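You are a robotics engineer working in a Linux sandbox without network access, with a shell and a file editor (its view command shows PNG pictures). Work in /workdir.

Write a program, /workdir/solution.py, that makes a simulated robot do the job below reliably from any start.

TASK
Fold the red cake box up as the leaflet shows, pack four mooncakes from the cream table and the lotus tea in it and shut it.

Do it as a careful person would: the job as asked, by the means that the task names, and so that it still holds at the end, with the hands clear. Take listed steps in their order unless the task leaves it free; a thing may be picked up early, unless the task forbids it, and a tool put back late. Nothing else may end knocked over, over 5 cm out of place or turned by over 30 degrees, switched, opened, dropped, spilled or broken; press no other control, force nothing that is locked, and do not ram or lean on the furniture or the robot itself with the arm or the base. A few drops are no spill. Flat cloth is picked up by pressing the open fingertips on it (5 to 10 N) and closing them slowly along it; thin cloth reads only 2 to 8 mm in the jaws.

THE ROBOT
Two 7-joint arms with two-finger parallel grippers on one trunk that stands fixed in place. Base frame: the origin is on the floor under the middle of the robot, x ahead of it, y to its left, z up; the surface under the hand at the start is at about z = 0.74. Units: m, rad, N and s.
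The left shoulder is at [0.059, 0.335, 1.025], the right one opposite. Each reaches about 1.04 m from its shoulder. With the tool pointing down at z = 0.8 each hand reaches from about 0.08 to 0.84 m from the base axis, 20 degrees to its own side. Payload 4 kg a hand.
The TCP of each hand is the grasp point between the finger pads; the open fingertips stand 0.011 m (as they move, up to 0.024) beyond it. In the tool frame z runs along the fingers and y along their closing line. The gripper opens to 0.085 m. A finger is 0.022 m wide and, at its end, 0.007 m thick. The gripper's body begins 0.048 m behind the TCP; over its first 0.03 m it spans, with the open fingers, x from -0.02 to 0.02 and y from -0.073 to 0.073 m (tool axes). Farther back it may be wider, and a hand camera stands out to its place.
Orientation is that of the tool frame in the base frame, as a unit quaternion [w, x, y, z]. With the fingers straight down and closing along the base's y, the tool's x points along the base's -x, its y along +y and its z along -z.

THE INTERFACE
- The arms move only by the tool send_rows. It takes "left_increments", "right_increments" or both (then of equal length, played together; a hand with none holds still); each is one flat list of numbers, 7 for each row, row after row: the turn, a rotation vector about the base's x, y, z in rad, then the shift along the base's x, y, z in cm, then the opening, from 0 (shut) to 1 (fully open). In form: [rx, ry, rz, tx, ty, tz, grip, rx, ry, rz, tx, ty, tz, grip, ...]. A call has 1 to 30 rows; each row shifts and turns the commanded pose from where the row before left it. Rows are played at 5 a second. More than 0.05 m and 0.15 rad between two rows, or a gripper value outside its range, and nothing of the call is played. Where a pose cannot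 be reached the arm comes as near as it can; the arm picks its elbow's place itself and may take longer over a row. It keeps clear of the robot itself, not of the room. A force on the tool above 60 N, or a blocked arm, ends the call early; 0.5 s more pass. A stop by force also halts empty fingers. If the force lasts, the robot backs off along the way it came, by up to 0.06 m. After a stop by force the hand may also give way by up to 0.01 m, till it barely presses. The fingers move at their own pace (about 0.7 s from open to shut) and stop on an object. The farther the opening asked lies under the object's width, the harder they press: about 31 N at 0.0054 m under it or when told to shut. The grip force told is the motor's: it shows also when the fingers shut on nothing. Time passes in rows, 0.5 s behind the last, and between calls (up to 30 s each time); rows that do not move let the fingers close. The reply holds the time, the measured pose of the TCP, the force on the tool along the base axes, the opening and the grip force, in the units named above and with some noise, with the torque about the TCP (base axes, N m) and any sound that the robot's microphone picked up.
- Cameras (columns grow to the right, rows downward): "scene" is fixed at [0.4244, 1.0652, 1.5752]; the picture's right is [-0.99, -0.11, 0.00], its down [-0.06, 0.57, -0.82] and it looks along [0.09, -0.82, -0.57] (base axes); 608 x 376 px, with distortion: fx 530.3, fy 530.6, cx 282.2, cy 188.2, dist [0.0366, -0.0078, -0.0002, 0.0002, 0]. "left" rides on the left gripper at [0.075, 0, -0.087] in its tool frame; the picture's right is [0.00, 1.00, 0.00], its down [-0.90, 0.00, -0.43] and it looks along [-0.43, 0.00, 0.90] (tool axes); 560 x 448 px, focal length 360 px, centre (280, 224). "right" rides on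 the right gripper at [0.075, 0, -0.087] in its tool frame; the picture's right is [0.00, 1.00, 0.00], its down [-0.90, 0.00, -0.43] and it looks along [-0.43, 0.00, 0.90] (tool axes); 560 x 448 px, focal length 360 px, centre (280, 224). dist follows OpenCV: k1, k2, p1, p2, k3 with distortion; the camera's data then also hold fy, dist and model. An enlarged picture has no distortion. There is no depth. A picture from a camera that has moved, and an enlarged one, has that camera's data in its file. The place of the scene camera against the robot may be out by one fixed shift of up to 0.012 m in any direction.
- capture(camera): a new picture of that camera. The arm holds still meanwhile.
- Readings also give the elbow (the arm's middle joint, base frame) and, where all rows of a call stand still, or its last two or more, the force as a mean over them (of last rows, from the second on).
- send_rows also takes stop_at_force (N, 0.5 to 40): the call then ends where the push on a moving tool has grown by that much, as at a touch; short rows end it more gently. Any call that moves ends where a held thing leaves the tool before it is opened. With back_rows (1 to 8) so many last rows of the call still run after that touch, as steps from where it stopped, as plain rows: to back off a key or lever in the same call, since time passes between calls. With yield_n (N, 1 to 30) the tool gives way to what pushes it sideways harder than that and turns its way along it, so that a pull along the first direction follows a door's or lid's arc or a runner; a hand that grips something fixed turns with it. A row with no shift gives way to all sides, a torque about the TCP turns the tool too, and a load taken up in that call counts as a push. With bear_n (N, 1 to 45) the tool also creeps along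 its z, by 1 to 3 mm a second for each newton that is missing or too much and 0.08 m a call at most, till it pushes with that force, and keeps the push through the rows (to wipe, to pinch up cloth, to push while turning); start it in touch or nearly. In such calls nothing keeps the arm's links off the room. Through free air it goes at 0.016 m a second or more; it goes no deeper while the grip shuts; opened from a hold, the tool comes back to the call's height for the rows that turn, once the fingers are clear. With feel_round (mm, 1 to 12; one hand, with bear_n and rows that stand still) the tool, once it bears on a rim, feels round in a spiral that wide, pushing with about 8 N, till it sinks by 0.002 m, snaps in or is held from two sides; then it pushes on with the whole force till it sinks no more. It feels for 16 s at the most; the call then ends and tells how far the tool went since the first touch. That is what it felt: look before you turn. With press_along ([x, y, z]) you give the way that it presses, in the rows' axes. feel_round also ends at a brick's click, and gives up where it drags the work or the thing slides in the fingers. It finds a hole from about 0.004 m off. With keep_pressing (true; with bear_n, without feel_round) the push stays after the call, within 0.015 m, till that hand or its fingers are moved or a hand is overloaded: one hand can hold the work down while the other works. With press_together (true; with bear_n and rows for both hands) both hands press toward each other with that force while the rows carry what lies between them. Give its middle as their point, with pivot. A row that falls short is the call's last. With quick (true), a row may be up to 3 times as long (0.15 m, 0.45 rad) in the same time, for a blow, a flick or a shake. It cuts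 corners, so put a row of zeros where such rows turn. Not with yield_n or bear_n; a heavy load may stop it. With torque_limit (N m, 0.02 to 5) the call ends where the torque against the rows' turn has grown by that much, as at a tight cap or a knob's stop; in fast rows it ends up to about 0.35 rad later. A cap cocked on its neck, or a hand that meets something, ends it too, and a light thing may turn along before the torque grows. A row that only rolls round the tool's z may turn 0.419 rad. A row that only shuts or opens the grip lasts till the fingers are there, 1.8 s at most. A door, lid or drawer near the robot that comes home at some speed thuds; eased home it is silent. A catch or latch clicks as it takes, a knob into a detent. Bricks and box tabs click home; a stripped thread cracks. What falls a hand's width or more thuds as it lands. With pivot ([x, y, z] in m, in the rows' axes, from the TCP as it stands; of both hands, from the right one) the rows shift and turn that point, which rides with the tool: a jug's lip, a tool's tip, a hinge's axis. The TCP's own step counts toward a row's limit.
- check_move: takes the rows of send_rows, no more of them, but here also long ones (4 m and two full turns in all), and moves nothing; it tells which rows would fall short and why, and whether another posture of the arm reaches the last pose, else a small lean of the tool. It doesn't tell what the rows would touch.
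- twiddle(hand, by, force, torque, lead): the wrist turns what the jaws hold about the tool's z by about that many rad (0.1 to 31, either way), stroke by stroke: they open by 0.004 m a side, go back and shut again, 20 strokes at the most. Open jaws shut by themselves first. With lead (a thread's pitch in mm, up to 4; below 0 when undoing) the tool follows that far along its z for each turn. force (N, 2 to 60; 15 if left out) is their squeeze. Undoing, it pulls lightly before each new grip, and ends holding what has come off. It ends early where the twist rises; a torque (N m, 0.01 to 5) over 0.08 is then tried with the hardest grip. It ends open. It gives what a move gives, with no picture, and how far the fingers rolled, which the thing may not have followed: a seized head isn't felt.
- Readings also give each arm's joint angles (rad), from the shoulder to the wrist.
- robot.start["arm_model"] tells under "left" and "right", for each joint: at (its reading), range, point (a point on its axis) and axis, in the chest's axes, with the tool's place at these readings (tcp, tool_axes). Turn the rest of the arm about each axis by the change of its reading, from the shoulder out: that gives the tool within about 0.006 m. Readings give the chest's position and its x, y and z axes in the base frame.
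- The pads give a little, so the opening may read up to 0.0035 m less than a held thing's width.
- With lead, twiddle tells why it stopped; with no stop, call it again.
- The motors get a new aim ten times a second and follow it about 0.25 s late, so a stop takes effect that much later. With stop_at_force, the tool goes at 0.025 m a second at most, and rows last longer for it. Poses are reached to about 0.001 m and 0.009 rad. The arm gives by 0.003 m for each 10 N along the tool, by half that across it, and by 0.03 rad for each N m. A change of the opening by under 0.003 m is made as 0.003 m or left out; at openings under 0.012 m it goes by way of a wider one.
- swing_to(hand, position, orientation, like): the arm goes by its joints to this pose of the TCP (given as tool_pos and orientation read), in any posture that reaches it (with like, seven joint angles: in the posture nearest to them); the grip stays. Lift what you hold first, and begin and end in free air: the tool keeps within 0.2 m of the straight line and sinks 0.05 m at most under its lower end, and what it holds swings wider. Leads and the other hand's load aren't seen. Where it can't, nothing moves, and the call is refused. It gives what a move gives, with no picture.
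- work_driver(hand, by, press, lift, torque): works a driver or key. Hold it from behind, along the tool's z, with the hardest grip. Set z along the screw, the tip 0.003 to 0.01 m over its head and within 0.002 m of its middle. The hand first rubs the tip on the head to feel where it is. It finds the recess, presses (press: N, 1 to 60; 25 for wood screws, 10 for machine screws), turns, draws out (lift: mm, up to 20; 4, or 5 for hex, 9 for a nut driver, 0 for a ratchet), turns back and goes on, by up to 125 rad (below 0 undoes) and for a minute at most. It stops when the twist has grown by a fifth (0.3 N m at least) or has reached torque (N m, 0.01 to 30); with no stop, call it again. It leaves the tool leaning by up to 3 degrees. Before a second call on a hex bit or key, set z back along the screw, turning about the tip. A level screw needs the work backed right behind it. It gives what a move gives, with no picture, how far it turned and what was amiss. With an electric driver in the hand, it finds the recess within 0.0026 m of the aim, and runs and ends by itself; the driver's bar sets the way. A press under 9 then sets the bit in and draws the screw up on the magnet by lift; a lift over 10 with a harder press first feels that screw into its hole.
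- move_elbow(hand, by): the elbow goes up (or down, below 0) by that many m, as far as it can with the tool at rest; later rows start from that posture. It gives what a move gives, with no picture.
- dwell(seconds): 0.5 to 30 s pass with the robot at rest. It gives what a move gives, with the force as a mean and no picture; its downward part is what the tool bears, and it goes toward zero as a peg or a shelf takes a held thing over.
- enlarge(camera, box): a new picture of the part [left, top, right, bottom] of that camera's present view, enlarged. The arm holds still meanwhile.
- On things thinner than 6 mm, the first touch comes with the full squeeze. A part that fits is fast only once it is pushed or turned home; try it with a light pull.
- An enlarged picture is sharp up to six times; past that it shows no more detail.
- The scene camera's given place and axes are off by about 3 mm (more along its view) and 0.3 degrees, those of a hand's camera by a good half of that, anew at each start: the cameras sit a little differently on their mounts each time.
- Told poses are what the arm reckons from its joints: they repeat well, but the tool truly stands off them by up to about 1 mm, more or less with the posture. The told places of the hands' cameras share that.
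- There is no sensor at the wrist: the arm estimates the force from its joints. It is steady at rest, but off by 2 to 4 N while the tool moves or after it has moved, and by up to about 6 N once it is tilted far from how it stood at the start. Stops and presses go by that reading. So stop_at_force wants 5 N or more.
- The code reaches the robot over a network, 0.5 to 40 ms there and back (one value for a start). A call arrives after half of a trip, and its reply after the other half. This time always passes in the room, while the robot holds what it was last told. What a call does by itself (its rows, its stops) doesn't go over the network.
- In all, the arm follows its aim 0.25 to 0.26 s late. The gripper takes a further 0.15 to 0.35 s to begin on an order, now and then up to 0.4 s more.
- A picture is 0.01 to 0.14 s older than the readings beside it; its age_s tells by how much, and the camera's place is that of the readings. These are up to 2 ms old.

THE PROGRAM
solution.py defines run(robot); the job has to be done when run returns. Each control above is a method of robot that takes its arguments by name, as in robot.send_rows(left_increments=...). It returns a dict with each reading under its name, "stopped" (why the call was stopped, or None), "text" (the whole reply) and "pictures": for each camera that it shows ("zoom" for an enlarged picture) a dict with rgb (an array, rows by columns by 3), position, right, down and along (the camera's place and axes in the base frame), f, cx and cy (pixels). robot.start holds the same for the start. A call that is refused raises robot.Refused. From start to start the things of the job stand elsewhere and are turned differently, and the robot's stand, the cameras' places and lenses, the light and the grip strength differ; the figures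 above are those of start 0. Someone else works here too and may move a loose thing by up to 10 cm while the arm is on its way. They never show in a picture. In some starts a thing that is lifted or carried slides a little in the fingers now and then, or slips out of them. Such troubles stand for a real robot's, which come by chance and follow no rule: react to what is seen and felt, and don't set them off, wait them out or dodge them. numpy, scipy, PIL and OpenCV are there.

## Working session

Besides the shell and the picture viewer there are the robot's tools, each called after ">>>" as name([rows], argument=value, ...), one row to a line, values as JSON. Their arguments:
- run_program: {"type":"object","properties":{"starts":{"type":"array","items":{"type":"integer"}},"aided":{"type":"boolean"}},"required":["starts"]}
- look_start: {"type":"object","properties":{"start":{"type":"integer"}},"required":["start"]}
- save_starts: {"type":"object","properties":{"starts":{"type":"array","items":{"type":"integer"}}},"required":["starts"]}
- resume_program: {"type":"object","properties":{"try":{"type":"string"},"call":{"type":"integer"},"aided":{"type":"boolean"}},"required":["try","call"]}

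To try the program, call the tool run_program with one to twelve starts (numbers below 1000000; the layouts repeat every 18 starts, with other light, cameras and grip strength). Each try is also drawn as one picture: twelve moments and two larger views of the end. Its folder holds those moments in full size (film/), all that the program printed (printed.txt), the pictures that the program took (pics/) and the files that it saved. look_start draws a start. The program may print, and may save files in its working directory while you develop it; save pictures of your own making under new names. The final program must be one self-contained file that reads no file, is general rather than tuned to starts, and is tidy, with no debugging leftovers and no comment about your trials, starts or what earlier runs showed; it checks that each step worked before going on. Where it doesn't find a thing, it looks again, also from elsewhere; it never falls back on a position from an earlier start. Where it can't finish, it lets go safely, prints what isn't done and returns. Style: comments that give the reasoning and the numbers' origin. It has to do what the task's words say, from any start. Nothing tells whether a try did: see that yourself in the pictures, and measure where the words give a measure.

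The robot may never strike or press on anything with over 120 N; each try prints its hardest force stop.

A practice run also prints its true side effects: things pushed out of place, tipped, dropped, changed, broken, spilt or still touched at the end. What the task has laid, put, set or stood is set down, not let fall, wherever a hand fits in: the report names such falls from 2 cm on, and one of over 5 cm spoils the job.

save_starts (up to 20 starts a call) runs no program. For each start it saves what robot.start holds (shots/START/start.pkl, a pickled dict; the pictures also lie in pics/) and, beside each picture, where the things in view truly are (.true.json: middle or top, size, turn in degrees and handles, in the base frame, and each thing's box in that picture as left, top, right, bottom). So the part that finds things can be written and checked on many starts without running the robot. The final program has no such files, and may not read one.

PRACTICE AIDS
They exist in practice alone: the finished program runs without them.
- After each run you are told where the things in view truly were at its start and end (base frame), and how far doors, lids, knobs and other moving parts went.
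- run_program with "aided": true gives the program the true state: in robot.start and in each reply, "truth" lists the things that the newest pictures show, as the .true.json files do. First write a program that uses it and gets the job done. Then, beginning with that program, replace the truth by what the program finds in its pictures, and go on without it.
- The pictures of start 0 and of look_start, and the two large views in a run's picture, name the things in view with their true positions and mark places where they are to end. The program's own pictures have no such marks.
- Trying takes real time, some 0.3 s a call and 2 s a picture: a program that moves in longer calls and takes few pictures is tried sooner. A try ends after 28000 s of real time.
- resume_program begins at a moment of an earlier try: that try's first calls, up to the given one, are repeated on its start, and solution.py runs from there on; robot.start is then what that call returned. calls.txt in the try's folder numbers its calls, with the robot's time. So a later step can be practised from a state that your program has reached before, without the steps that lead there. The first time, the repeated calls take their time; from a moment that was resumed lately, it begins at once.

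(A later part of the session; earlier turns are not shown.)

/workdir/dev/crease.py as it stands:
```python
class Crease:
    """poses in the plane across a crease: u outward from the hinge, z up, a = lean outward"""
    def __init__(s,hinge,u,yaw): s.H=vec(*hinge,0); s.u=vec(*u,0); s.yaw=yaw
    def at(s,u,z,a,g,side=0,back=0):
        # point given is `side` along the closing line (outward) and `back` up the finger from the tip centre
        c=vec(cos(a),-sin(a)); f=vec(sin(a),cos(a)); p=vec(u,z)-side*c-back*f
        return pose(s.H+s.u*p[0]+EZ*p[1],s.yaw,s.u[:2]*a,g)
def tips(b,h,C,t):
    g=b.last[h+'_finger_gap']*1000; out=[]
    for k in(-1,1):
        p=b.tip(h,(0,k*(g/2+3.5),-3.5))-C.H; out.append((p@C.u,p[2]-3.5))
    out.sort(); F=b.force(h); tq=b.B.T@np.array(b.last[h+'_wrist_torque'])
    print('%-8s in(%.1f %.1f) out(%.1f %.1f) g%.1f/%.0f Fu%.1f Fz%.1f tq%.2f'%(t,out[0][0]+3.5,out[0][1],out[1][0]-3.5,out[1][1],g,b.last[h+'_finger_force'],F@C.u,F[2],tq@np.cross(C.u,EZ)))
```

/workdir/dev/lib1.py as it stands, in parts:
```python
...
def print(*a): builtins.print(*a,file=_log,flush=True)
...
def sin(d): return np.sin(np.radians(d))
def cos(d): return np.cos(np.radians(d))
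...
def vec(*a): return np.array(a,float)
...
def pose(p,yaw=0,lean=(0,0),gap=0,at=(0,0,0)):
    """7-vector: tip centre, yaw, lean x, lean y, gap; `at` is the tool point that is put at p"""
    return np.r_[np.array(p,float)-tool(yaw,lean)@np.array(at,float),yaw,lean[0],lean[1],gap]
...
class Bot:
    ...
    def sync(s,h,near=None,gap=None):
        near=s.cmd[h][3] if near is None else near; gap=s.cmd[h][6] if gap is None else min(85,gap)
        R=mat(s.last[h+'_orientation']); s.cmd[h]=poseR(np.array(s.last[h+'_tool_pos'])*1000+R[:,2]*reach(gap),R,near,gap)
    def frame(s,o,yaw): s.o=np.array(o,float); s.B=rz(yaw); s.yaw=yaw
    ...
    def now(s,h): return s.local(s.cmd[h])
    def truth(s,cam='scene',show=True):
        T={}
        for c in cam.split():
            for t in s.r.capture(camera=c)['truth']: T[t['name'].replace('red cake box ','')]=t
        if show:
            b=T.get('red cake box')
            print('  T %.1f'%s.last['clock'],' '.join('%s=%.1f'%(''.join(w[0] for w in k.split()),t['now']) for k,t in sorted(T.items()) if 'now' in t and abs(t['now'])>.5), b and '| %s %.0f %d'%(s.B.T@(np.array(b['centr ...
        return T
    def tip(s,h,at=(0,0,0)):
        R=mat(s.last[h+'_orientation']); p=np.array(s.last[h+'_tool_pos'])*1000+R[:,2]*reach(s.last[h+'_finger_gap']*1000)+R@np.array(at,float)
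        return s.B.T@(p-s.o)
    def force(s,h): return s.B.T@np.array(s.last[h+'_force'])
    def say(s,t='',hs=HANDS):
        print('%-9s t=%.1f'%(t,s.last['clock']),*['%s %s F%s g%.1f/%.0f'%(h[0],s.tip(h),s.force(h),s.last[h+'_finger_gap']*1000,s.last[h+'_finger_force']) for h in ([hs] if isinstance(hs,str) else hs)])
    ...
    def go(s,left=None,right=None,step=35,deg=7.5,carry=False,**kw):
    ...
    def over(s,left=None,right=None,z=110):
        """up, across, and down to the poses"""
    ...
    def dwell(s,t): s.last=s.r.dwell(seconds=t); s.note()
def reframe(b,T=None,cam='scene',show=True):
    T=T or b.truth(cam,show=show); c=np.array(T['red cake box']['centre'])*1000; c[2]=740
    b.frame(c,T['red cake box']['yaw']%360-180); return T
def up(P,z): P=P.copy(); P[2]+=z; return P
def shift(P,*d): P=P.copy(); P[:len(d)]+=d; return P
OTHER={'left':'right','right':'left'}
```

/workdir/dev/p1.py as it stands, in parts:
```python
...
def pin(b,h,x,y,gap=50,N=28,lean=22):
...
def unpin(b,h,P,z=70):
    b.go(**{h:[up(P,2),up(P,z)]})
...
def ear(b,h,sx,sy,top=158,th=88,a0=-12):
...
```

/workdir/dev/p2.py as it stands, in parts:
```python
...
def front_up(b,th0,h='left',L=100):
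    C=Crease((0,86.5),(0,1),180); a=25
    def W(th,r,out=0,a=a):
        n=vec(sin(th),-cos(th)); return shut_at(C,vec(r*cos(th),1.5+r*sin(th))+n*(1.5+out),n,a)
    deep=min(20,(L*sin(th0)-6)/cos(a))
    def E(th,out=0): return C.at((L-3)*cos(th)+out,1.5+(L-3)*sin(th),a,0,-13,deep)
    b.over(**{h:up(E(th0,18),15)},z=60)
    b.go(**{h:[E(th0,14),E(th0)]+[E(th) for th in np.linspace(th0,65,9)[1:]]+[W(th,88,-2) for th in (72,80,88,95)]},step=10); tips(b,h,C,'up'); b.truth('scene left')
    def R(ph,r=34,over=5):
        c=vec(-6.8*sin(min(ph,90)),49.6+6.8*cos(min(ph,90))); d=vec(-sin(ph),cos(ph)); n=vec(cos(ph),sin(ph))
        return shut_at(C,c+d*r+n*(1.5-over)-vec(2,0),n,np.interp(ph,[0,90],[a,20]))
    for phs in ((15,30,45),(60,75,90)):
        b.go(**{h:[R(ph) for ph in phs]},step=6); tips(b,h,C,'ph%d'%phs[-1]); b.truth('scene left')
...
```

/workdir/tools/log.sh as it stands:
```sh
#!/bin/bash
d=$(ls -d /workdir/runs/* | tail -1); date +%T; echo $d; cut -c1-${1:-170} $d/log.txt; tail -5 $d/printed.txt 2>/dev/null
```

View /workdir/view/a.png

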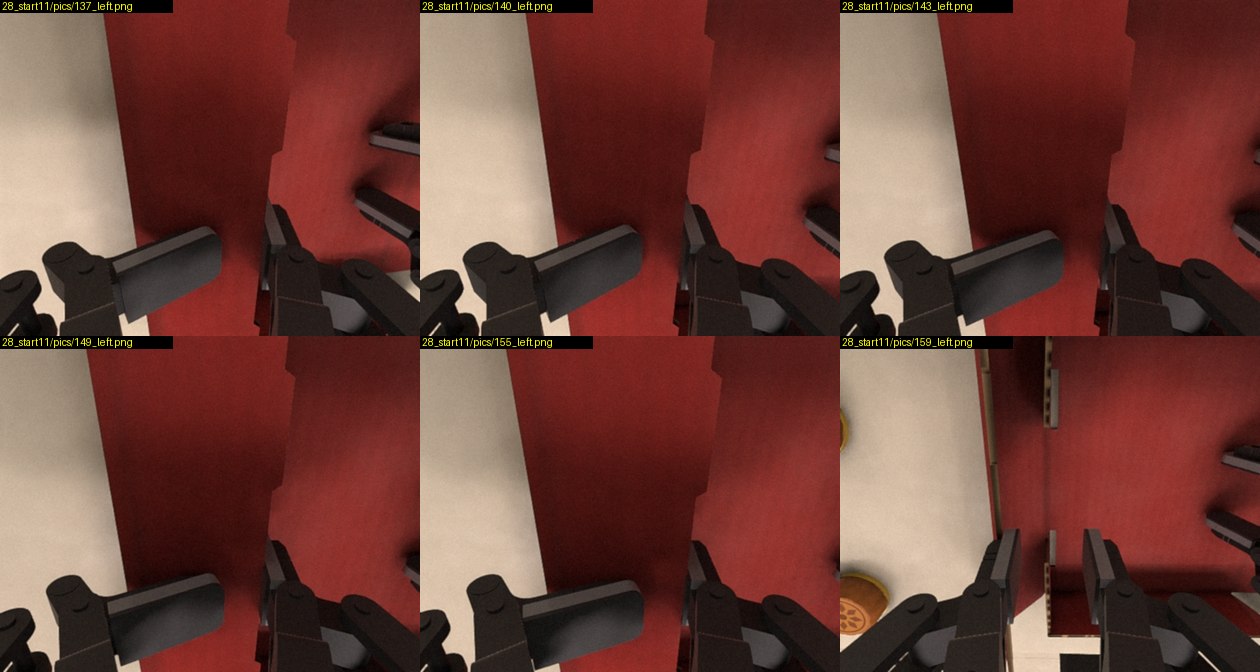

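```bash
cd /workdir && grep -E " 19[0-9]\.[0-9] s" runs/028_start11/calls.txt | tr '\n' ';'; python3 - <<'E'
s=open('/workdir/dev/p2.py').read()
s=s[:s.index('    for phs in ((15,30,45)')]+'''    b.go(**{h:[R(ph) for ph in (15,30,45,60,75,82)]},step=6); tips(b,h,C,'bent'); b.truth('scene left')
    b.dwell(5)
    b.go(**{h:[R(ph) for ph in (70,50)]+[shift(R(50),0,25,8),shift(R(50),0,55,15),shift(R(50),0,85,15)]},step=14); b.truth('scene left')
def roll(b,h='left',r=37):
    C=Crease((0,86.5),(0,1),180)
    d=lambda t:vec(cos(t),sin(t)); n=lambda t:vec(sin(t),-cos(t))
    def Q(A,S,over=3,g=None):
        p=vec(0,1.5)+48.1*d(A)+6.8*d(A+min(S-12,90))+r*d(A+S)+5*n(A+S)
        q=vec(0,1.5)+min(35,p[1]-1.5)*d(A)+5*n(A)
        a=np.degrees(np.arctan2(p[1]-q[1],q[0]-p[0])); w=np.linalg.norm(p-q)-7
        if a>55: a,w=55,48
        m=(p+vec(cos(a),-sin(a))*(w+7)/2)-over*vec(sin(a),cos(a))
        return C.at(m[0],m[1],a,w if g is None else g,0,3.5)
    b.go(**{h:[Q(35,40)]}); b.go(**{h:[Q(35,40)]*3}); tips(b,h,C,'ready')
    for ws in (((50,45),(70,48),(84,52)),((85,60),(86,70)),((87,80),(88,90)),((89,100),(90,110),(90,120)),((90,130),(90,140),(90,150)),((90,160),(90,170),(90,180),(90,180))):
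        b.go(**{h:[Q(*w) for w in ws]},step=5,deg=4); tips(b,h,C,'%d %d'%ws[-1]); b.truth('scene left')
    b.go(**{h:[Q(90,180,g=0)]*3}); tips(b,h,C,'shut'); b.truth('scene left')
    P=Q(90,180,g=30)
    b.go(**{h:[P,P,up(P,70)]}); b.truth('scene left')
'''
open('/workdir/dev/p2.py','w').write(s)
E
cat > dev/s6.py <<'E'
def run(robot):
    b=Bot(robot); b.sync('left',270,0); b.sync('right',-270,40); T=reframe(b,cam='scene left')
    front_up(b,T['front wall']['now']); roll(b)
    P=b.now('right'); b.go(right=[up(P,22),up(P,90)]); b.truth('scene left right')
E
cat dev/lib1.py dev/crease.py dev/p1.py dev/p2.py dev/s6.py > solution.py
```

```text
99 190.6 s send_rows;100 192.3 s send_rows;101 193.1 s send_rows;102 193.1 s capture;103 193.1 s capture;104 196.9 s send_rows;
```

>>> resume_program(try="028_start11", call=101, aided=true)

```text
start 11: the program ran to its end; ended at 236 s after 44 calls; force stops 0; side effects: none; picture: runs/030_start11/film.png
truly, at the start (base frame, m): red cake box middle [0.522, 0.049, 0.741], turned -177.0 degrees; mooncake middle [0.542, -0.404, 0.753], turned 138.0 degrees; red cake box inside top [0.522, 0.047, 0.743], turned -177.0 degrees; mooncake middle [0.399, 0.297, 0.753], turned -57.0 degrees; mooncake middle [0.724, -0.328, 0.753], turned -159.0 degrees; mooncake middle [0.555, 0.291, 0.753], turned -59.0 degrees; lotus tea middle [0.767, -0.446, 0.754], turned -152.0 degrees; red cake box front wall middle [0.516, 0.159, 0.741], turned to -0.0 degrees (shut 90.0, open 0.0); red cake box wall top middle [0.515, 0.187, 0.741], turned to -0.0 degrees (shut 90.0, open 0.0); red cake box inner wall middle [0.514, 0.213, 0.741], turned to -0.0 degrees (shut 90.0, open 0.0); red cake box left front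 ear middle [0.647, 0.168, 0.741], turned to -0.0 degrees (shut 90.0, open 0.0); red cake box left side middle [0.653, 0.055, 0.741], turned to 0.0 degrees (shut 90.0, open 0.0); red cake box right front ear middle [0.386, 0.154, 0.741], turned to -0.0 degrees (shut 90.0, open 0.0); red cake box right side middle [0.392, 0.042, 0.741], turned to 0.0 degrees (shut 90.0, open 0.0); red cake box back wall middle [0.528, -0.062, 0.741], turned to -0.0 degrees (shut 90.0, open 0.0); red cake box left back ear middle [0.658, -0.055, 0.741], turned to 0.0 degrees (shut 90.0, open 0.0)
truly, at the end (base frame, m): red cake box middle [0.518, 0.04, 0.742], turned -178.0 degrees; mooncake middle [0.542, -0.404, 0.753], turned 138.0 degrees; red cake box inside top [0.518, 0.038, 0.743], turned -178.0 degrees; mooncake middle [0.399, 0.297, 0.753], turned -57.0 degrees; mooncake middle [0.724, -0.328, 0.753], turned -159.0 degrees; mooncake middle [0.555, 0.291, 0.753], turned -59.0 degrees; lotus tea middle [0.767, -0.446, 0.754], turned -152.0 degrees; red cake box inner wall middle [0.515, 0.136, 0.801], turned to 32.7 degrees (shut 90.0, open 0.0); red cake box wall top middle [0.514, 0.155, 0.783], turned to 55.8 degrees (shut 90.0, open 0.0); red cake box front wall middle [0.514, 0.141, 0.761], turned to 52.3 degrees (shut 90.0, open 0.0); red cake box left front ear middle [0.593, 0.126, 0.767], turned to 89.2 degrees (shut 90.0, open 0.0); red cake box right front ear middle [0.438, 0.121, 0.765], turned to 89.5 degrees (shut 90.0, open 0.0); red cake box back wall middle [0.521, -0.071, 0.741], turned to -0.0 degrees (shut 90.0, open 0.0); red cake box right side middle [0.412, 0.037, 0.766], turned to 91.3 degrees (shut 90.0, open 0.0); red cake box left side middle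 [0.625, 0.043, 0.766], turned to 87.7 degrees (shut 90.0, open 0.0); red cake box left back ear middle [0.634, -0.066, 0.765], turned to -12.5 degrees (shut 90.0, open 0.0)
truly, parts that move: red cake box front wall turns from 90 (shut) to 0 (open) degrees: -0 at the start, -0 to 92.9 on the way, 52.3 at the end; red cake box wall top turns from 90 (shut) to 0 (open) degrees: -0 at the start, -0.1 to 98.4 on the way, 55.8 at the end; red cake box inner wall turns from 90 (shut) to 0 (open) degrees: -0 at the start, -0 to 62.6 on the way, 32.7 at the end; red cake box left front ear turns from 90 (shut) to 0 (open) degrees: -0 at the start, -27.9 to 156.2 on the way, 89.2 at the end; red cake box left side turns from 90 (shut) to 0 (open) degrees: 0 at the start, 0 to 146.4 on the way, 87.7 at the end; red cake box right front ear turns from 90 (shut) to 0 (open) degrees: -0 at the start, -68.2 to 156.1 on the way, 89.5 at the end; red cake box right side turns from 90 (shut) to 0 (open) degrees: 0 at the start, 0 to 157.6 on the way, 91.3 at the end; red cake box back wall turns from 90 (shut) to 0 (open) degrees: -0 at the start, -2.1 to 11.7 on the way, -0 at the end
```

```bash
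cd /workdir && tools/log.sh 200
```

```text
23:21:40
/workdir/runs/030_start11
  T 193.1 fw=18.8 iw=1.2 lbe=-12.5 lfe=89.8 ls=76.0 rbe=-37.0 rfe=90.3 rs=85.9 wt=0.8 | [518.  41. 741.] 2 0
up       in(2.0 78.0) out(1.4 75.0) g0.0/17 Fu4.6 Fz-0.9 tq-0.29
  T 201.4 fw=90.5 iw=5.6 lbe=-12.5 lfe=91.2 ls=76.0 rbe=-37.0 rfe=90.3 rs=85.9 wt=6.9 | [0. 0. 1.] 0 0
bent     in(-43.1 59.5) out(-43.5 57.1) g0.0/17 Fu6.6 Fz9.0 tq0.11
  T 204.6 fw=92.9 iw=15.4 lbe=-12.5 lfe=112.8 ls=82.5 rbe=-36.9 rfe=132.2 rs=84.6 wt=63.7 | [0. 0. 1.] 0 0
  T 213.1 fw=52.0 iw=4.0 lbe=-12.5 lfe=90.8 ls=84.6 rbe=-36.9 rfe=90.5 rs=84.7 wt=37.9 | [0. 0. 1.] 0 0
ready    in(57.0 64.9) out(81.9 19.4) g48.5/0 Fu0.3 Fz-1.1 tq0.06
84 52    in(-21.6 79.3) out(3.2 33.8) g48.5/0 Fu2.4 Fz-0.6 tq0.08
  T 220.2 fw=87.4 iw=4.5 lbe=-12.5 lfe=90.8 ls=84.6 rbe=-36.9 rfe=90.5 rs=84.7 wt=44.4 | [ 1. -0.  1.] 0 0
86 70    in(-33.0 67.3) out(1.3 29.9) g48.8/1 Fu3.8 Fz1.1 tq-0.16
  T 221.8 fw=90.8 iw=8.5 lbe=-12.5 lfe=95.7 ls=84.9 rbe=-36.9 rfe=95.6 rs=84.9 wt=58.2 | [ 1. -0.  1.] 0 0
88 90    in(-39.2 52.6) out(1.2 31.5) g44.9/1 Fu6.3 Fz3.8 tq-0.32
  T 223.6 fw=90.8 iw=14.0 lbe=-12.5 ls=86.7 rbe=-36.9 rfe=97.8 rs=86.7 wt=74.9 | [ 1. -0.  1.] 0 0
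90 120   in(-40.0 32.3) out(1.3 32.3) g41.3/5 Fu1.6 Fz8.5 tq0.12
  T 226.3 fw=90.6 iw=17.7 lbe=-12.5 llw=1.2 ls=91.3 rbe=-36.9 rs=91.3 wt=98.4 | [ 1. -0.  1.] 0 0
90 150   in(-27.9 15.9) out(1.1 15.9) g29.0/3 Fu2.0 Fz5.2 tq0.04
  T 228.7 fw=90.5 iw=50.5 lbe=-12.5 llw=1.2 ls=91.2 rbe=-36.9 rs=91.3 wt=97.3 | [ 1. -0.  1.] 0 0
90 180   in(-20.9 13.8) out(1.9 13.4) g22.8/19 Fu-2.9 Fz12.8 tq-0.18
  T 230.1 fw=88.7 iw=62.1 lbe=-12.5 llw=1.2 ls=91.2 rbe=-36.9 rs=91.3 wt=96.8 | [ 1. -0.  1.] 0 0
shut     in(-20.7 13.8) out(1.7 13.4) g22.4/18 Fu-2.8 Fz12.8 tq-0.20
  T 231.3 fw=88.7 iw=62.6 lbe=-12.5 llw=1.2 ls=91.2 rbe=-36.9 rs=91.3 wt=96.5 | [ 1. -0.  1.] 0 0
  T 233.5 fw=52.4 iw=32.7 lbe=-12.5 lfe=89.2 ls=87.7 rbe=-36.9 rfe=89.5 rs=91.3 wt=55.8 | [1. 1. 1.] 0 0
   !! t=234.8 ['stopped in row 3 (right hand): the held thing left the tool; the commanded pose is now the measured one']
  T 235.5 fw=52.3 iw=32.7 lbe=-12.5 lfe=89.2 ls=87.7 rbe=-36.9 rfe=89.5 rs=91.3 wt=55.8 | [-0. -1.  2.] 0 0
```

```bash
cd /workdir && python3 - <<'E'
s=open('/workdir/dev/p2.py').read()
s=s[:s.index('    for ws in (((50,45)')]+'''    for ws in (((50,45),(70,48),(84,52),(85,60),(86,70),(87,80),(88,90)),((89,100),(90,110),(90,120),(90,130),(90,140),(90,150))):
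        b.go(**{h:[Q(*w) for w in ws]},step=5,deg=4); tips(b,h,C,'%d %d'%ws[-1]); b.truth('scene left')
    b.go(right=[up(b.now('right'),-11)],step=5); b.say('pin')
    for k in range(9):
        P=C.at(-8+4*k,10,0,0)
        b.go(**{h:[P]*3}); tips(b,h,C,'push%d'%k); b.say('','right'); T=b.truth('scene left')
        if T['inner wall']['now']+T['wall top']['now']>176 and T['wall top']['now']>84: break
    P=C.at(-3,14,0,30)
    b.go(**{h:[P,P,P,up(P,70)]}); b.truth('scene left')
'''
open('/workdir/dev/p2.py','w').write(s)
E
sed -i 's/up(P,22),up(P,90)/up(P,33),up(P,100)/' dev/s6.py
cat dev/lib1.py dev/crease.py dev/p1.py dev/p2.py dev/s6.py > solution.py; grep -h -o "g0.0/[0-9]*" runs/*start0/log.txt runs/*start17/log.txt 2>/dev/null | sort | uniq -c
```

```text
      9 g0.0/20
     48 g0.0/21
     12 g0.0/22
     13 g0.0/23
      3 g0.0/24
     12 g0.0/25
      8 g0.0/26
      5 g0.0/33
     11 g0.0/34
     51 g0.0/35
     28 g0.0/36
```

>>> resume_program(try="028_start11", call=101, aided=true)

```text
start 11: the program ran to its end; ended at 245 s after 57 calls; force stops 0; side effects: none; picture: runs/031_start11/film.png
truly, at the start (base frame, m): red cake box middle [0.522, 0.049, 0.741], turned -177.0 degrees; mooncake middle [0.542, -0.404, 0.753], turned 138.0 degrees; red cake box inside top [0.522, 0.047, 0.743], turned -177.0 degrees; mooncake middle [0.399, 0.297, 0.753], turned -57.0 degrees; mooncake middle [0.724, -0.328, 0.753], turned -159.0 degrees; mooncake middle [0.555, 0.291, 0.753], turned -59.0 degrees; lotus tea middle [0.767, -0.446, 0.754], turned -152.0 degrees; red cake box front wall middle [0.516, 0.159, 0.741], turned to -0.0 degrees (shut 90.0, open 0.0); red cake box wall top middle [0.515, 0.187, 0.741],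 turned to -0.0 degrees (shut 90.0, open 0.0); red cake box inner wall middle [0.514, 0.213, 0.741], turned to -0.0 degrees (shut 90.0, open 0.0); red cake box left front ear middle [0.647, 0.168, 0.741], turned to -0.0 degrees (shut 90.0, open 0.0); red cake box left side middle [0.653, 0.055, 0.741], turned to 0.0 degrees (shut 90.0, open 0.0); red cake box right front ear middle [0.386, 0.154, 0.741], turned to -0.0 degrees (shut 90.0, open 0.0); red cake box right side middle [0.392, 0.042, 0.741], turned to 0.0 degrees (shut 90.0, open 0.0); red cake box back wall middle [0.528, -0.062, 0.741], turned to -0.0 degrees (shut 90.0, open 0.0); red cake box left back ear middle [0.658, -0.055, 0.741], turned to 0.0 degrees (shut 90.0, open 0.0)
truly, at the end (base frame, m): red cake box middle [0.519, 0.05, 0.741], turned -177.0 degrees; mooncake middle [0.542, -0.404, 0.753], turned 138.0 degrees; red cake box inside top [0.519, 0.048, 0.743], turned -177.0 degrees; mooncake middle [0.399, 0.297, 0.753], turned -57.0 degrees; mooncake middle [0.724, -0.328, 0.753], turned -159.0 degrees; mooncake middle [0.555, 0.291, 0.753], turned -59.0 degrees; lotus tea middle [0.767, -0.446, 0.754], turned -152.0 degrees; red cake box wall top middle [0.515, 0.133, 0.79], turned to 77.6 degrees (shut 90.0, open 0.0); red cake box inner wall middle [0.515, 0.129, 0.767], turned to 101.3 degrees (shut 90.0, open 0.0); red cake box front wall middle [0.514, 0.136, 0.766], turned to 89.6 degrees (shut 90.0, open 0.0); red cake box left front ear middle [0.592, 0.137, 0.765], turned to 89.6 degrees (shut 90.0, open 0.0); red cake box right front ear middle [0.438, 0.129, 0.765], turned to 89.6 degrees (shut 90.0, open 0.0); red cake box back wall middle [0.525, -0.061, 0.742], turned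 to 0.0 degrees (shut 90.0, open 0.0); red cake box right side middle [0.414, 0.044, 0.766], turned to 91.6 degrees (shut 90.0, open 0.0); red cake box left side middle [0.625, 0.055, 0.766], turned to 90.2 degrees (shut 90.0, open 0.0); red cake box left back ear middle [0.637, -0.054, 0.765], turned to -12.5 degrees (shut 90.0, open 0.0)
truly, parts that move: red cake box front wall turns from 90 (shut) to 0 (open) degrees: -0 at the start, -0 to 93.2 on the way, 89.6 at the end; red cake box wall top turns from 90 (shut) to 0 (open) degrees: -0 at the start, -0 to 97.9 on the way, 77.6 at the end; red cake box inner wall turns from 90 (shut) to 0 (open) degrees: -0 at the start, -0 to 110.1 on the way, 101.3 at the end; red cake box left front ear turns from 90 (shut) to 0 (open) degrees: -0 at the start, -0 to 115.9 on the way, 89.6 at the end; red cake box left side turns from 90 (shut) to 0 (open) degrees: 0 at the start, 0 to 91.6 on the way, 90.2 at the end; red cake box right front ear turns from 90 (shut) to 0 (open) degrees: -0 at the start, -0 to 134.6 on the way, 89.6 at the end; red cake box right side turns from 90 (shut) to 0 (open) degrees: 0 at the start, 0 to 91.6 on the way, 91.6 at the end; red cake box back wall turns from 90 (shut) to 0 (open) degrees: -0 at the start, -0 to 0.1 on the way, 0 at the end
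```

```bash
cd /workdir && tools/log.sh 200 | sed 's/ lbe=[-0-9.]*//; s/ rbe=[-0-9.]*//'
```

```text
23:26:20
/workdir/runs/031_start11
  T 193.1 fw=18.8 iw=1.2 lfe=89.8 ls=76.0 rfe=90.3 rs=85.9 wt=0.8 | [518.  41. 741.] 2 0
up       in(2.2 78.0) out(1.5 75.0) g0.0/16 Fu3.9 Fz-0.1 tq-0.15
  T 201.4 fw=90.5 iw=5.5 lfe=91.2 ls=76.0 rfe=90.3 rs=85.9 wt=6.6 | [0. 0. 1.] 0 0
bent     in(-43.7 59.5) out(-44.2 57.1) g0.0/16 Fu7.6 Fz10.9 tq0.10
  T 204.6 fw=93.2 iw=14.6 lfe=114.8 ls=82.2 rfe=133.8 rs=84.2 wt=64.0 | [0. 0. 1.] 0 0
  T 213.1 fw=52.2 iw=1.5 lfe=90.8 ls=84.3 rfe=90.5 rs=84.2 wt=38.5 | [0. 0. 1.] 0 0
ready    in(57.2 65.1) out(82.1 19.7) g48.5/0 Fu0.3 Fz-1.2 tq-0.00
88 90    in(-40.1 53.5) out(1.7 31.7) g46.5/0 Fu4.7 Fz3.9 tq-0.38
  T 222.3 fw=90.8 iw=13.0 lfe=98.1 ls=86.7 rfe=98.1 rs=86.7 wt=75.1 | [ 1. -0.  1.] 0 0
   !! t=226.6 ['stopped in row 14 (left hand): the held thing left the tool; the commanded pose is now the measured one']
90 150   in(-26.0 14.7) out(2.4 14.8) g28.4/2 Fu-0.3 Fz5.0 tq0.00
  T 228.0 fw=90.3 iw=51.5 lfe=91.5 ls=91.6 rfe=91.5 rs=91.6 wt=97.9 | [1. 1. 1.] 0 0
pin       t=229.2 l [ 2.2 74.7 14.7] F[ 2.  -0.4  4.5] g28.7/2 r [ -0.6 -42.4   6.7] F[-6.5 -4.5 22.5] g40.9/5
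push0    in(-20.1 12.0) out(3.0 11.6) g23.1/22 Fu-0.2 Fz5.6 tq-0.35
          t=230.8 r [ -0.4 -42.3   6.7] F[-6.3 -4.4 22.6] g41.3/5
  T 230.8 fw=88.7 iw=62.6 lfe=89.6 ls=91.5 rfe=89.6 rs=91.6 wt=96.5 | [1.1 2.  1. ] 0 0
push1    in(-19.0 12.1) out(3.8 11.7) g22.8/22 Fu-5.4 Fz4.7 tq-0.24
          t=232.1 r [ -0.2 -41.6   6.6] F[-5.8 -3.4 22.2] g40.9/5
  T 232.1 fw=88.7 iw=65.6 lfe=89.6 ls=91.4 rfe=89.6 rs=91.6 wt=94.3 | [1.1 2.  1. ] 0 0
push2    in(-16.4 12.4) out(6.0 11.8) g22.4/22 Fu-9.6 Fz4.4 tq-0.08
          t=233.3 r [  0.6 -39.8   6.7] F[-3.6 -0.7 20.6] g39.9/4
  T 233.3 fw=88.7 iw=67.5 lfe=89.6 ls=91.4 rfe=89.6 rs=91.6 wt=93.0 | [1.2 5.  1. ] 0 0
push3    in(-13.4 12.5) out(7.7 11.9) g21.1/22 Fu-10.7 Fz4.0 tq-0.25
          t=234.5 r [  1.1 -38.5   6.6] F[-2.8  1.6 21.2] g39.6/3
  T 234.5 fw=88.6 iw=72.9 lfe=89.6 ls=91.4 rfe=89.6 rs=91.6 wt=89.3 | [1.2 6.  1. ] 0 0
push4    in(-10.1 12.6) out(9.4 11.9) g19.5/22 Fu-11.1 Fz2.6 tq-0.39
          t=235.7 r [  1.3 -37.    6.8] F[-1.7  3.2 20.7] g39.6/3
  T 235.7 fw=88.6 iw=81.4 lfe=89.6 ls=91.3 rfe=89.6 rs=91.6 wt=83.8 | [1.3 8.  1. ] 1 0
push5    in(-5.5 12.7) out(11.7 12.1) g17.2/22 Fu-12.6 Fz2.4 tq-0.36
          t=236.9 r [  1.6 -36.    6.7] F[-1.2  5.3 19.7] g39.6/2
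  T 236.9 fw=88.8 iw=91.3 lfe=89.6 ls=91.3 rfe=89.6 rs=91.6 wt=77.5 | [ 1.3 10.   1. ] 1 0
push6    in(1.8 12.6) out(12.4 12.2) g10.6/22 Fu-13.6 Fz4.4 tq-0.29
          t=238.1 r [  1.5 -35.4   6.7] F[-0.9  6.4 19.7] g39.6/3
  T 238.1 fw=89.9 iw=110.1 lfe=89.6 ls=91.2 rfe=89.6 rs=91.6 wt=69.9 | [ 1.4 11.   1. ] 1 0
push7    in(4.5 12.4) out(14.1 12.2) g9.6/22 Fu-17.3 Fz4.4 tq0.18
          t=239.3 r [  1.7 -34.1   6.7] F[-0.3  8.3 19.6] g39.6/2
  T 239.3 fw=89.9 iw=109.0 lfe=89.6 ls=91.2 rfe=89.6 rs=91.6 wt=71.1 | [ 1.5 13.   1. ] 1 0
push8    in(7.7 12.4) out(17.3 12.2) g9.6/22 Fu-17.5 Fz5.4 tq0.00
          t=240.5 r [  1.3 -32.9   6.7] F[-1.1  9.8 19.6] g39.6/2
  T 240.5 fw=89.9 iw=108.5 lfe=89.6 ls=91.2 rfe=89.6 rs=91.6 wt=71.6 | [ 1.6 16.   1. ] 1 0
  T 242.9 fw=89.6 iw=101.5 lfe=89.6 ls=90.2 rfe=89.6 rs=91.6 wt=77.4 | [ 2.4 11.9  1. ] 1 0
  T 244.8 fw=89.6 iw=101.3 lfe=89.6 ls=90.2 rfe=89.6 rs=91.6 wt=77.6 | [1.3 9.  1. ] 1 0
```

```bash
cd /workdir && for r in 019 020 021 022 023; do echo "== $r"; sed -n '/^def run/,$p' runs/${r}_start11/solution.py | grep -n -E "Crease|yaw|catch|pose\(" | cut -c1-190 | head -5; done; tail -3 runs/031_start11/calls.txt; sed -n '/^def run/,$p' runs/017_start17/solution.py | cut -c1-160 | head -24
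```

```text
== 019
3:    b.go(right=[pose([-100,-380,200],-125,gap=85)])
4:    C=Crease((106.5,0),(1,0),90)
== 020
3:    b.go(right=[pose([-100,-380,200],-125,gap=85)])
4:    C=Crease((106.5,0),(1,0),90)
10:    C=Crease((-106.5,0),(-1,0),90)
== 021
== 022
== 023
156 244.9 s capture
157 244.9 s capture
158 244.9 s capture
def run(robot):
    b=Bot(robot); reframe(b)
    side(b,-1); side(b,1)
    ear(b,-1,1); ear(b,1,1)
```

```bash
cd /workdir && cat > dev/p3.py <<'E'
def seat(b,h='left'):
    P=pose([0,82,52],180); b.over(**{h:up(P,6)},z=70)
    for d in (6,12,18,24):
        b.go(**{h:[up(P,-d)]},step=3); b.say('seat%d'%d,h); b.truth('scene left')
    b.go(**{h:[up(P,10)]}); b.truth('scene left')
def hold_front(b,h='left'):
    P=pose([0,83.2,8],180,gap=30); b.over(**{h:P},z=62); P[6]=0; b.go(**{h:[P,P,P]}); b.say('hold',h); return P
def let_go(b,h,P):
    P=P.copy(); P[6]=30; b.go(**{h:[P,P,P,up(P,65)]})
def fold(b,h,C,L,od=14,top=165,r=29,hold=8):
    def P(u,z): return pose(C.H+C.u*(u+11)+EZ*z,C.yaw)
    b.over(**{h:P(L+7,8)},z=65); f0=b.force(h)
    def say(t):
        F=b.force(h)-f0; p=b.tip(h)-C.H; print('%-8s corner(%.1f %.1f) Fu%.1f Fz%.1f'%(t,p@C.u-11,p[2],F@C.u,F[2]))
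    b.go(**{h:[P(L+7,-2.5),P(L+6,-2.5),P(L-od,-2.5)]},step=4); say('push'); b.say('',OTHER[h]); b.truth('scene '+h)
    b.go(**{h:[P(L-od,2),P(L-od,7),P(L-od-1,12)]},step=5); say('lift'); b.truth('scene '+h)
    b.go(**{h:[P(L-od-4,17),P(L-od-10,21),P(5,25),P(-2,28)]},step=5); say('up'); b.truth('scene '+h)
    def A(th,o): return P(r*cos(th)+(1.5-o)*sin(th),1.5+r*sin(th)-(1.5-o)*cos(th))
    b.go(**{h:[A(th,5) for th in np.linspace(100,top,8)]},step=6); say('over'); b.truth('scene '+h)
    b.dwell(hold); b.truth('scene '+h)
    b.go(**{h:[A(th,0) for th in (150,130,110,90,75)]+[up(A(75,0),40)]},step=15); b.truth('scene '+h)
E
cat > dev/s7.py <<'E'
def run(robot):
    b=Bot(robot); b.sync('left',180,30); b.sync('right',-270,40); T=reframe(b,cam='scene left')
    b.go(right=[pose([0,-150,120],-270)])
    seat(b); reframe(b,cam='scene left'); P=hold_front(b)
    ear(b,'right',-1,-1,a0=-37); reframe(b,cam='scene right')
    ear(b,'right',1,-1,a0=-13); reframe(b,cam='scene right')
    let_go(b,'left',P); b.over(right=pose([165,-225,70],-180),z=70)
    P=pin(b,'left',-30,-200,gap=60,lean=22,N=38); reframe(b,cam='scene right')
    fold(b,'right',Crease((102,-220),(1,0),-180),40.5,od=14)
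    unpin(b,'left',P); b.go(right=[pose([0,-330,100],-90),pose([-165,-225,70],0)])
    P=pin(b,'left',30,-200,gap=60,lean=22,N=38); reframe(b,cam='scene right')
    fold(b,'right',Crease((-102,-220),(-1,0),0),40.5,od=19)
    unpin(b,'left',P); b.truth('scene left right')
E
cat dev/lib1.py dev/crease.py dev/p1.py dev/p3.py dev/s7.py > solution.py
```

```text
(no output)
```

>>> resume_program(try="031_start11", call=155, aided=true)

```text
start 11: the program ran to its end; ended at 367 s after 99 calls; force stops 0; side effects: none; picture: runs/032_start11/film.png
truly, at the start (base frame, m): red cake box middle [0.522, 0.049, 0.741], turned -177.0 degrees; mooncake middle [0.542, -0.404, 0.753], turned 138.0 degrees; red cake box inside top [0.522, 0.047, 0.743], turned -177.0 degrees; mooncake middle [0.399, 0.297, 0.753], turned -57.0 degrees; mooncake middle [0.724, -0.328, 0.753], turned -159.0 degrees; mooncake middle [0.555, 0.291, 0.753], turned -59.0 degrees; lotus tea middle [0.767, -0.446, 0.754], turned -152.0 degrees; red cake box front wall middle [0.516, 0.159, 0.741], turned to -0.0 degrees (shut 90.0, open 0.0); red cake box wall top middle [0.515, 0.187, 0.741], turned to -0.0 degrees (shut 90.0, open 0.0); red cake box inner wall middle [0.514, 0.213, 0.741], turned to -0.0 degrees (shut 90.0, open 0.0); red cake box left front ear middle [0.647, 0.168, 0.741], turned to -0.0 degrees (shut 90.0, open 0.0); red cake box left side middle [0.653, 0.055, 0.741], turned to 0.0 degrees (shut 90.0, open 0.0); red cake box right front ear middle [0.386, 0.154, 0.741], turned to -0.0 degrees (shut 90.0, open 0.0); red cake box right side middle [0.392, 0.042, 0.741], turned to 0.0 degrees (shut 90.0, open 0.0); red cake box back wall middle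 [0.528, -0.062, 0.741], turned to -0.0 degrees (shut 90.0, open 0.0); red cake box left back ear middle [0.658, -0.055, 0.741], turned to 0.0 degrees (shut 90.0, open 0.0)
truly, at the end (base frame, m): red cake box middle [0.526, 0.053, 0.742], turned -178.0 degrees; mooncake middle [0.542, -0.404, 0.753], turned 138.0 degrees; red cake box inside top [0.526, 0.051, 0.743], turned -178.0 degrees; mooncake middle [0.724, -0.328, 0.753], turned -159.0 degrees; mooncake middle [0.555, 0.291, 0.753], turned -59.0 degrees; lotus tea middle [0.767, -0.446, 0.754], turned -152.0 degrees; red cake box right lid wing middle [0.435, -0.171, 0.76], turned to 94.7 degrees (shut 90.0, open 0.0); red cake box lid middle [0.535, -0.163, 0.741], turned to 0.0 degrees (shut 90.0, open 0.0); red cake box left lid wing middle [0.633, -0.163, 0.76], turned to 101.8 degrees (shut 90.0, open 0.0); red cake box back wall middle [0.531, -0.058, 0.742], turned to -0.0 degrees (shut 90.0, open 0.0); red cake box lid flap middle [0.539, -0.264, 0.742], turned to 0.1 degrees (shut 90.0, open 0.0); red cake box left back ear middle [0.609, -0.027, 0.765], turned to 89.5 degrees (shut 90.0, open 0.0); red cake box right back ear middle [0.451, -0.033, 0.765], turned to 92.7 degrees (shut 90.0, open 0.0); red cake box left side middle [0.632, 0.057, 0.766], turned to 90.2 degrees (shut 90.0, open 0.0); red cake box right side middle [0.42, 0.048, 0.766], turned to 91.6 degrees (shut 90.0, open 0.0); red cake box wall top middle [0.522, 0.136, 0.789], turned to 92.2 degrees (shut 90.0, open 0.0)
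truly, parts that move: red cake box front wall turns from 90 (shut) to 0 (open) degrees: -0 at the start, -0 to 93.2 on the way, 89.4 at the end; red cake box wall top turns from 90 (shut) to 0 (open) degrees: -0 at the start, -0 to 97.9 on the way, 92.2 at the end; red cake box inner wall turns from 90 (shut) to 0 (open) degrees: -0 at the start, -0 to 110.1 on the way, 86.9 at the end; red cake box left front ear turns from 90 (shut) to 0 (open) degrees: -0 at the start, -0 to 115.9 on the way, 89.6 at the end; red cake box left side turns from 90 (shut) to 0 (open) degrees: 0 at the start, 0 to 91.6 on the way, 90.2 at the end; red cake box right front ear turns from 90 (shut) to 0 (open) degrees: -0 at the start, -0 to 134.6 on the way, 89.6 at the end; red cake box right side turns from 90 (shut) to 0 (open) degrees: 0 at the start, 0 to 91.6 on the way, 91.6 at the end; red cake box back wall turns from 90 (shut) to 0 (open) degrees: -0 at the start, -0.1 to 0.1 on the way, -0 at the end
```

```bash
cd /workdir && tools/log.sh 200 | sed 's/ lfe=[-0-9.]*//; s/ rfe=[-0-9.]*//'
```

```text
23:36:42
/workdir/runs/032_start11
  T 244.8 fw=89.6 iw=101.3 lbe=-12.5 ls=90.2 rbe=-36.9 rs=91.6 wt=77.6 | [519.  50. 741.] 3 0
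   !! t=249.5 ['heard: click, click']
seat6     t=249.5 l [-0.2 81.7 51.3] F[0.7 1.9 9.2] g0.0/12
  T 249.5 fw=89.5 iw=97.9 lbe=-12.5 ls=90.2 rs=91.6 wt=81.1 | [-0.1 -1.   1. ] 0 0
seat12    t=250.5 l [-0.  80.3 50.3] F[-2.3  2.2 20.7] g0.0/12
  T 250.5 fw=90.5 iw=94.0 lbe=-12.5 ls=90.2 rs=91.6 wt=85.1 | [-0.1 -1.   1. ] 0 0
seat18    t=251.5 l [ 0.  80.3 49.8] F[-5.3  3.8 30.6] g0.0/12
  T 251.5 fw=90.5 iw=88.7 lbe=-12.5 ls=90.2 rs=91.6 wt=90.5 | [-0.1 -1.   1. ] 0 0
seat24    t=252.5 l [ 0.  80.3 49.6] F[-8.1  3.7 39.9] g0.0/13
  T 252.5 fw=90.5 iw=85.2 lbe=-12.5 ls=90.2 rs=91.6 wt=93.9 | [-0.1 -1.   1. ] 0 0
  T 253.3 fw=89.4 iw=85.2 lbe=-12.5 ls=90.2 rs=91.6 wt=93.9 | [0. 0. 2.] 0 0
  T 253.3 fw=89.4 iw=85.2 ls=90.2 rs=91.6 wt=93.9 | [0. 0. 2.] 0 0
hold      t=256.5 l [-0.4 82.9  8.9] F[3.5 1.3 0.1] g9.2/22
ear       t=264.4 l [-0.2 83.   8.9] F[-0.3  0.  -0.7] g9.2/22 r [-76.9 -53.2  21.5] F[0.1 0.1 0.4] g0.0/15
  T 264.4 fw=89.5 iw=86.7 ls=90.2 rbe=158.0 rlw=1.3 rs=91.6 wt=93.8 | [0. 0. 2.] 0 0
  T 272.1 fw=89.5 iw=86.8 ls=90.2 rbe=92.8 rlw=1.3 rs=91.6 wt=93.8 | [0. 0. 2.] 0 0
ear       t=279.0 l [ 0.1 83.1  8.9] F[1.8 0.8 1.6] g9.2/22 r [ 75.2 -53.3  22.1] F[-0.6  0.   1.1] g0.0/16
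  T 279.0 fw=89.5 iw=86.8 lbe=154.0 llw=1.2 ls=90.2 rbe=92.7 rs=91.6 wt=93.8 | [ 1.  -0.1  2. ] 0 0
  T 286.9 fw=89.5 iw=86.8 lbe=89.6 llw=1.2 ls=90.2 rbe=92.7 rs=91.6 wt=93.8 | [ 1.  -0.1  2. ] 0 0
pin [ -4.5   4.3 -31. ] t=303.5 l [ -29.9 -211.8    5.5] F[-2.8  4.  37.6] g64.4/15
  T 303.5 lbe=89.6 llw=1.2 rbe=92.7 rlw=1.3 rs=91.6 | [0. 0. 2.] 0 0
push     corner(38.2 1.5) Fu20.9 Fz-1.8
          t=309.4 l [ -32.1 -212.7    5.7] F[-3.7  2.4 36.4] g65.3/15
  T 309.4 lbe=89.6 llw=3.3 rbe=92.7 rlw=1.3 rs=91.6 | [-1.1 -0.9  2. ] 0 0
lift     corner(34.6 15.6) Fu18.5 Fz-0.6
  T 310.8 lbe=89.6 llw=24.1 rbe=92.7 rlw=1.3 rs=91.6 | [-1.1 -0.9  2. ] 0 0
up       corner(-0.4 26.7) Fu8.3 Fz-2.3
  T 313.2 lbe=89.6 llw=90.4 ls=90.2 rbe=92.7 rlw=1.3 rs=91.6 | [-1.1 -0.9  2. ] 0 0
over     corner(-28.7 7.5) Fu0.9 Fz3.8
  T 315.6 lbe=89.6 llw=169.4 ls=90.2 rbe=92.7 rlw=1.3 rs=91.6 | [-1.1 -0.9  2. ] 0 0
  T 324.2 lbe=89.6 llw=171.0 ls=90.2 rbe=92.7 rlw=1.3 rs=91.6 | [-1.1 -0.9  2. ] 0 0
  T 326.4 lbe=89.6 llw=101.9 ls=90.2 rbe=92.7 rlw=1.3 rs=91.6 | [-1.1 -0.9  2. ] 0 0
   !! t=327.5 ['stopped in row 3 (left hand): the held thing left the tool; the commanded pose is now the measured one']
pin [ -3.9   4.2 -32.2] t=342.2 l [  30.3 -210.8    6.2] F[-2.9  5.6 34.6] g61.7/14
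  T 342.2 lbe=89.5 llw=101.9 ls=90.2 rbe=92.7 rlw=1.3 rs=91.6 | [-1.   0.1  2. ] 0 0
push     corner(34.6 -0.2) Fu20.0 Fz14.3
          t=347.5 l [  34.5 -211.7    5.6] F[ 1.3  0.9 32.7] g64.7/12
  T 347.5 lbe=89.5 llw=101.8 ls=90.2 rbe=92.7 rlw=1.1 rs=91.6 | [ 6.  -0.3  2. ] 0 0
lift     corner(30.8 8.8) Fu12.0 Fz-2.4
  T 349.6 lbe=89.5 llw=101.8 ls=90.2 rbe=92.7 rlw=14.0 rs=91.6 | [ 8.  -0.4  2. ] 0 0
up       corner(6.9 33.8) Fu14.9 Fz18.3
  T 351.9 lbe=89.5 llw=101.8 ls=90.2 rbe=92.7 rlw=68.1 rs=91.6 | [12.  -0.6  2. ] 0 0
over     corner(-29.4 9.1) Fu0.3 Fz6.2
  T 354.3 lbe=89.5 llw=101.8 ls=90.2 rbe=92.7 rlw=158.6 rs=91.6 | [12.  -0.6  2. ] 0 0
  T 362.9 lbe=89.5 llw=101.8 ls=90.2 rbe=92.7 rlw=159.5 rs=91.6 | [12.  -0.6  2. ] 0 0
  T 365.1 lbe=89.5 llw=101.8 ls=90.2 rbe=92.7 rlw=94.7 rs=91.6 | [12.  -0.6  2. ] 0 0
   !! t=366.3 ['stopped in row 3 (left hand): the held thing left the tool; the commanded pose is now the measured one']
  T 367.0 lbe=89.5 llw=101.8 ls=90.2 rbe=92.7 rlw=94.7 rs=91.6 wt=92.2 | [7.1 2.6 2. ] -1 0
```

```bash
cd /workdir && cat > dev/e4.py <<'E'
def run(robot):
    b=Bot(robot); b.frame([0,0,740],0)
    def test(h,x,y,yaw,gaps,w):
        P=pose([x,y,5],yaw,gap=w+20); b.over(**{h:P},z=90); f0=b.force(h)
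        for g in gaps:
            Q=P.copy(); Q[6]=w+6; b.go(**{h:[Q,Q]}); Q=Q.copy(); Q[6]=g; b.go(**{h:[Q,Q]}); b.dwell(.5)
            print(h,'ask %.1f gap %.1f force %.1f'%(g,b.last[h+'_finger_gap']*1000,b.last[h+'_finger_force']))
        ok=b.go(**{h:[up(Q,40),up(Q,40),up(Q,40)]},carry=True,step=15); b.dwell(2); print(' lifted',ok,'gap %.1f force %.1f'%(b.last[h+'_finger_gap']*1000,b.last[h+'_finger_force']),b.force(h)-f0,[t['centre'] for t in robot.capture(camera=h)['truth'] if t['name'] in('mooncake','lotus tea') and t['centre'][2]>.76])
        b.go(**{h:[Q]},carry=True,step=10); b.go(**{h:[P,P,P,up(P,80)]})
    test('left',399,297,180,[54,53,52,51],52)
    test('left',555,291,180,[52,51,50,49.5],52)
    test('right',542,-404,-180,[50,49,48],52)
    test('right',724,-328,-180,[47,46],52)
    test('right',767,-446,-152,[41,40,39,38],40)
E
cat dev/lib1.py dev/e4.py > solution.py
```

```text
(no output)
```

>>> run_program(starts=[11], aided=true)

```text
start 11: the program ran to its end; ended at 118 s after 81 calls; force stops 0; side effects: none; picture: runs/033_start11/film.png
truly, at the start (base frame, m): red cake box middle [0.522, 0.049, 0.741], turned -177.0 degrees; mooncake middle [0.542, -0.404, 0.753], turned 138.0 degrees; red cake box inside top [0.522, 0.047, 0.743], turned -177.0 degrees; mooncake middle [0.399, 0.297, 0.753], turned -57.0 degrees; mooncake middle [0.724, -0.328, 0.753], turned -159.0 degrees; mooncake middle [0.555, 0.291, 0.753], turned -59.0 degrees; lotus tea middle [0.767, -0.446, 0.754], turned -152.0 degrees; red cake box front wall middle [0.516, 0.159, 0.741], turned to -0.0 degrees (shut 90.0, open 0.0); red cake box wall top middle [0.515, 0.187, 0.741], turned to -0.0 degrees (shut 90.0, open 0.0);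 red cake box inner wall middle [0.514, 0.213, 0.741], turned to -0.0 degrees (shut 90.0, open 0.0); red cake box left front ear middle [0.647, 0.168, 0.741], turned to -0.0 degrees (shut 90.0, open 0.0); red cake box left side middle [0.653, 0.055, 0.741], turned to 0.0 degrees (shut 90.0, open 0.0); red cake box right front ear middle [0.386, 0.154, 0.741], turned to -0.0 degrees (shut 90.0, open 0.0); red cake box right side middle [0.392, 0.042, 0.741], turned to 0.0 degrees (shut 90.0, open 0.0); red cake box back wall middle [0.528, -0.062, 0.741], turned to -0.0 degrees (shut 90.0, open 0.0); red cake box left back ear middle [0.658, -0.055, 0.741], turned to 0.0 degrees (shut 90.0, open 0.0)
truly, at the end (base frame, m): red cake box middle [0.522, 0.049, 0.741], turned -177.0 degrees; mooncake middle [0.542, -0.394, 0.753], turned 138.0 degrees; mooncake middle [0.724, -0.327, 0.753], turned -158.0 degrees; mooncake middle [0.399, 0.297, 0.753], turned -57.0 degrees; mooncake middle [0.555, 0.299, 0.753], turned -59.0 degrees; lotus tea middle [0.764, -0.439, 0.754], turned -153.0 degrees; red cake box inner wall middle [0.514, 0.213, 0.741], turned to -0.0 degrees (shut 90.0, open 0.0); red cake box wall top middle [0.515, 0.187, 0.741], turned to -0.0 degrees (shut 90.0, open 0.0); red cake box front wall middle [0.516, 0.159, 0.741], turned to -0.0 degrees (shut 90.0, open 0.0); red cake box left front ear middle [0.647, 0.168, 0.741], turned to -0.0 degrees (shut 90.0, open 0.0); red cake box right front ear middle [0.386, 0.154, 0.741], turned to -0.0 degrees (shut 90.0, open 0.0); red cake box left side middle [0.653, 0.055, 0.741], turned to 0.0 degrees (shut 90.0, open 0.0); red cake box lid flap middle [0.538, -0.268, 0.741], turned to 0.0 degrees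 (shut 90.0, open 0.0); red cake box right side middle [0.392, 0.042, 0.741], turned to 0.0 degrees (shut 90.0, open 0.0); red cake box left lid wing middle [0.654, -0.164, 0.741], turned to 0.0 degrees (shut 90.0, open 0.0); box leaflet middle [0.891, -0.138, 0.873], turned -86.0 degrees
truly, parts that move: red cake box front wall turns from 90 (shut) to 0 (open) degrees: -0 at the start, -0 to -0 on the way, -0 at the end; red cake box wall top turns from 90 (shut) to 0 (open) degrees: -0 at the start, -0 to -0 on the way, -0 at the end; red cake box inner wall turns from 90 (shut) to 0 (open) degrees: -0 at the start, -0 to -0 on the way, -0 at the end; red cake box left front ear turns from 90 (shut) to 0 (open) degrees: -0 at the start, -0 to -0 on the way, -0 at the end; red cake box left side turns from 90 (shut) to 0 (open) degrees: 0 at the start, 0 to 0 on the way, 0 at the end; red cake box right front ear turns from 90 (shut) to 0 (open) degrees: -0 at the start, -0 to -0 on the way, -0 at the end; red cake box right side turns from 90 (shut) to 0 (open) degrees: 0 at the start, 0 to 0 on the way, 0 at the end; red cake box back wall turns from 90 (shut) to 0 (open) degrees: -0 at the start, -0 to -0 on the way, -0 at the end
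```

```bash
cd /workdir && tools/log.sh 200; tail -2 runs/032_start11/calls.txt; grep -c . runs/032_start11/calls.txt
```

```text
23:41:22
/workdir/runs/033_start11
left ask 54.0 gap 54.5 force 0.1
left ask 53.0 gap 53.1 force 0.1
left ask 52.0 gap 52.5 force 0.1
left ask 51.0 gap 51.2 force 0.0
 lifted True gap 51.2 force 0.0 [-0.9 -0.7 -0.4] []
left ask 52.0 gap 52.5 force 0.0
left ask 51.0 gap 51.2 force 0.0
left ask 50.0 gap 50.5 force 0.0
left ask 49.5 gap 49.5 force 0.1
 lifted True gap 49.2 force 0.1 [-0.3  2.  -1.1] []
right ask 50.0 gap 50.8 force 0.1
right ask 49.0 gap 48.8 force 0.3
right ask 48.0 gap 48.5 force 0.9
 lifted True gap 48.5 force 1.0 [ 0.8 -0.1 -3. ] [[0.542, -0.403, 0.793]]
right ask 47.0 gap 47.9 force 2.3
right ask 46.0 gap 47.5 force 3.1
 lifted True gap 47.5 force 3.3 [ 0.5 -0.5  0.3] [[0.724, -0.327, 0.793]]
right ask 41.0 gap 41.3 force 0.1
right ask 40.0 gap 40.3 force 0.1
right ask 39.0 gap 39.9 force 1.1
right ask 38.0 gap 39.9 force 4.1
   !! t=110.5 ['stopped in row 4 (right hand): the held thing left the tool; the commanded pose is now the measured one']
 lifted False gap 37.0 force 0.0 [-0.7  0.6 -0.6] []
253 367.1 s capture
254 367.1 s capture
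254
```

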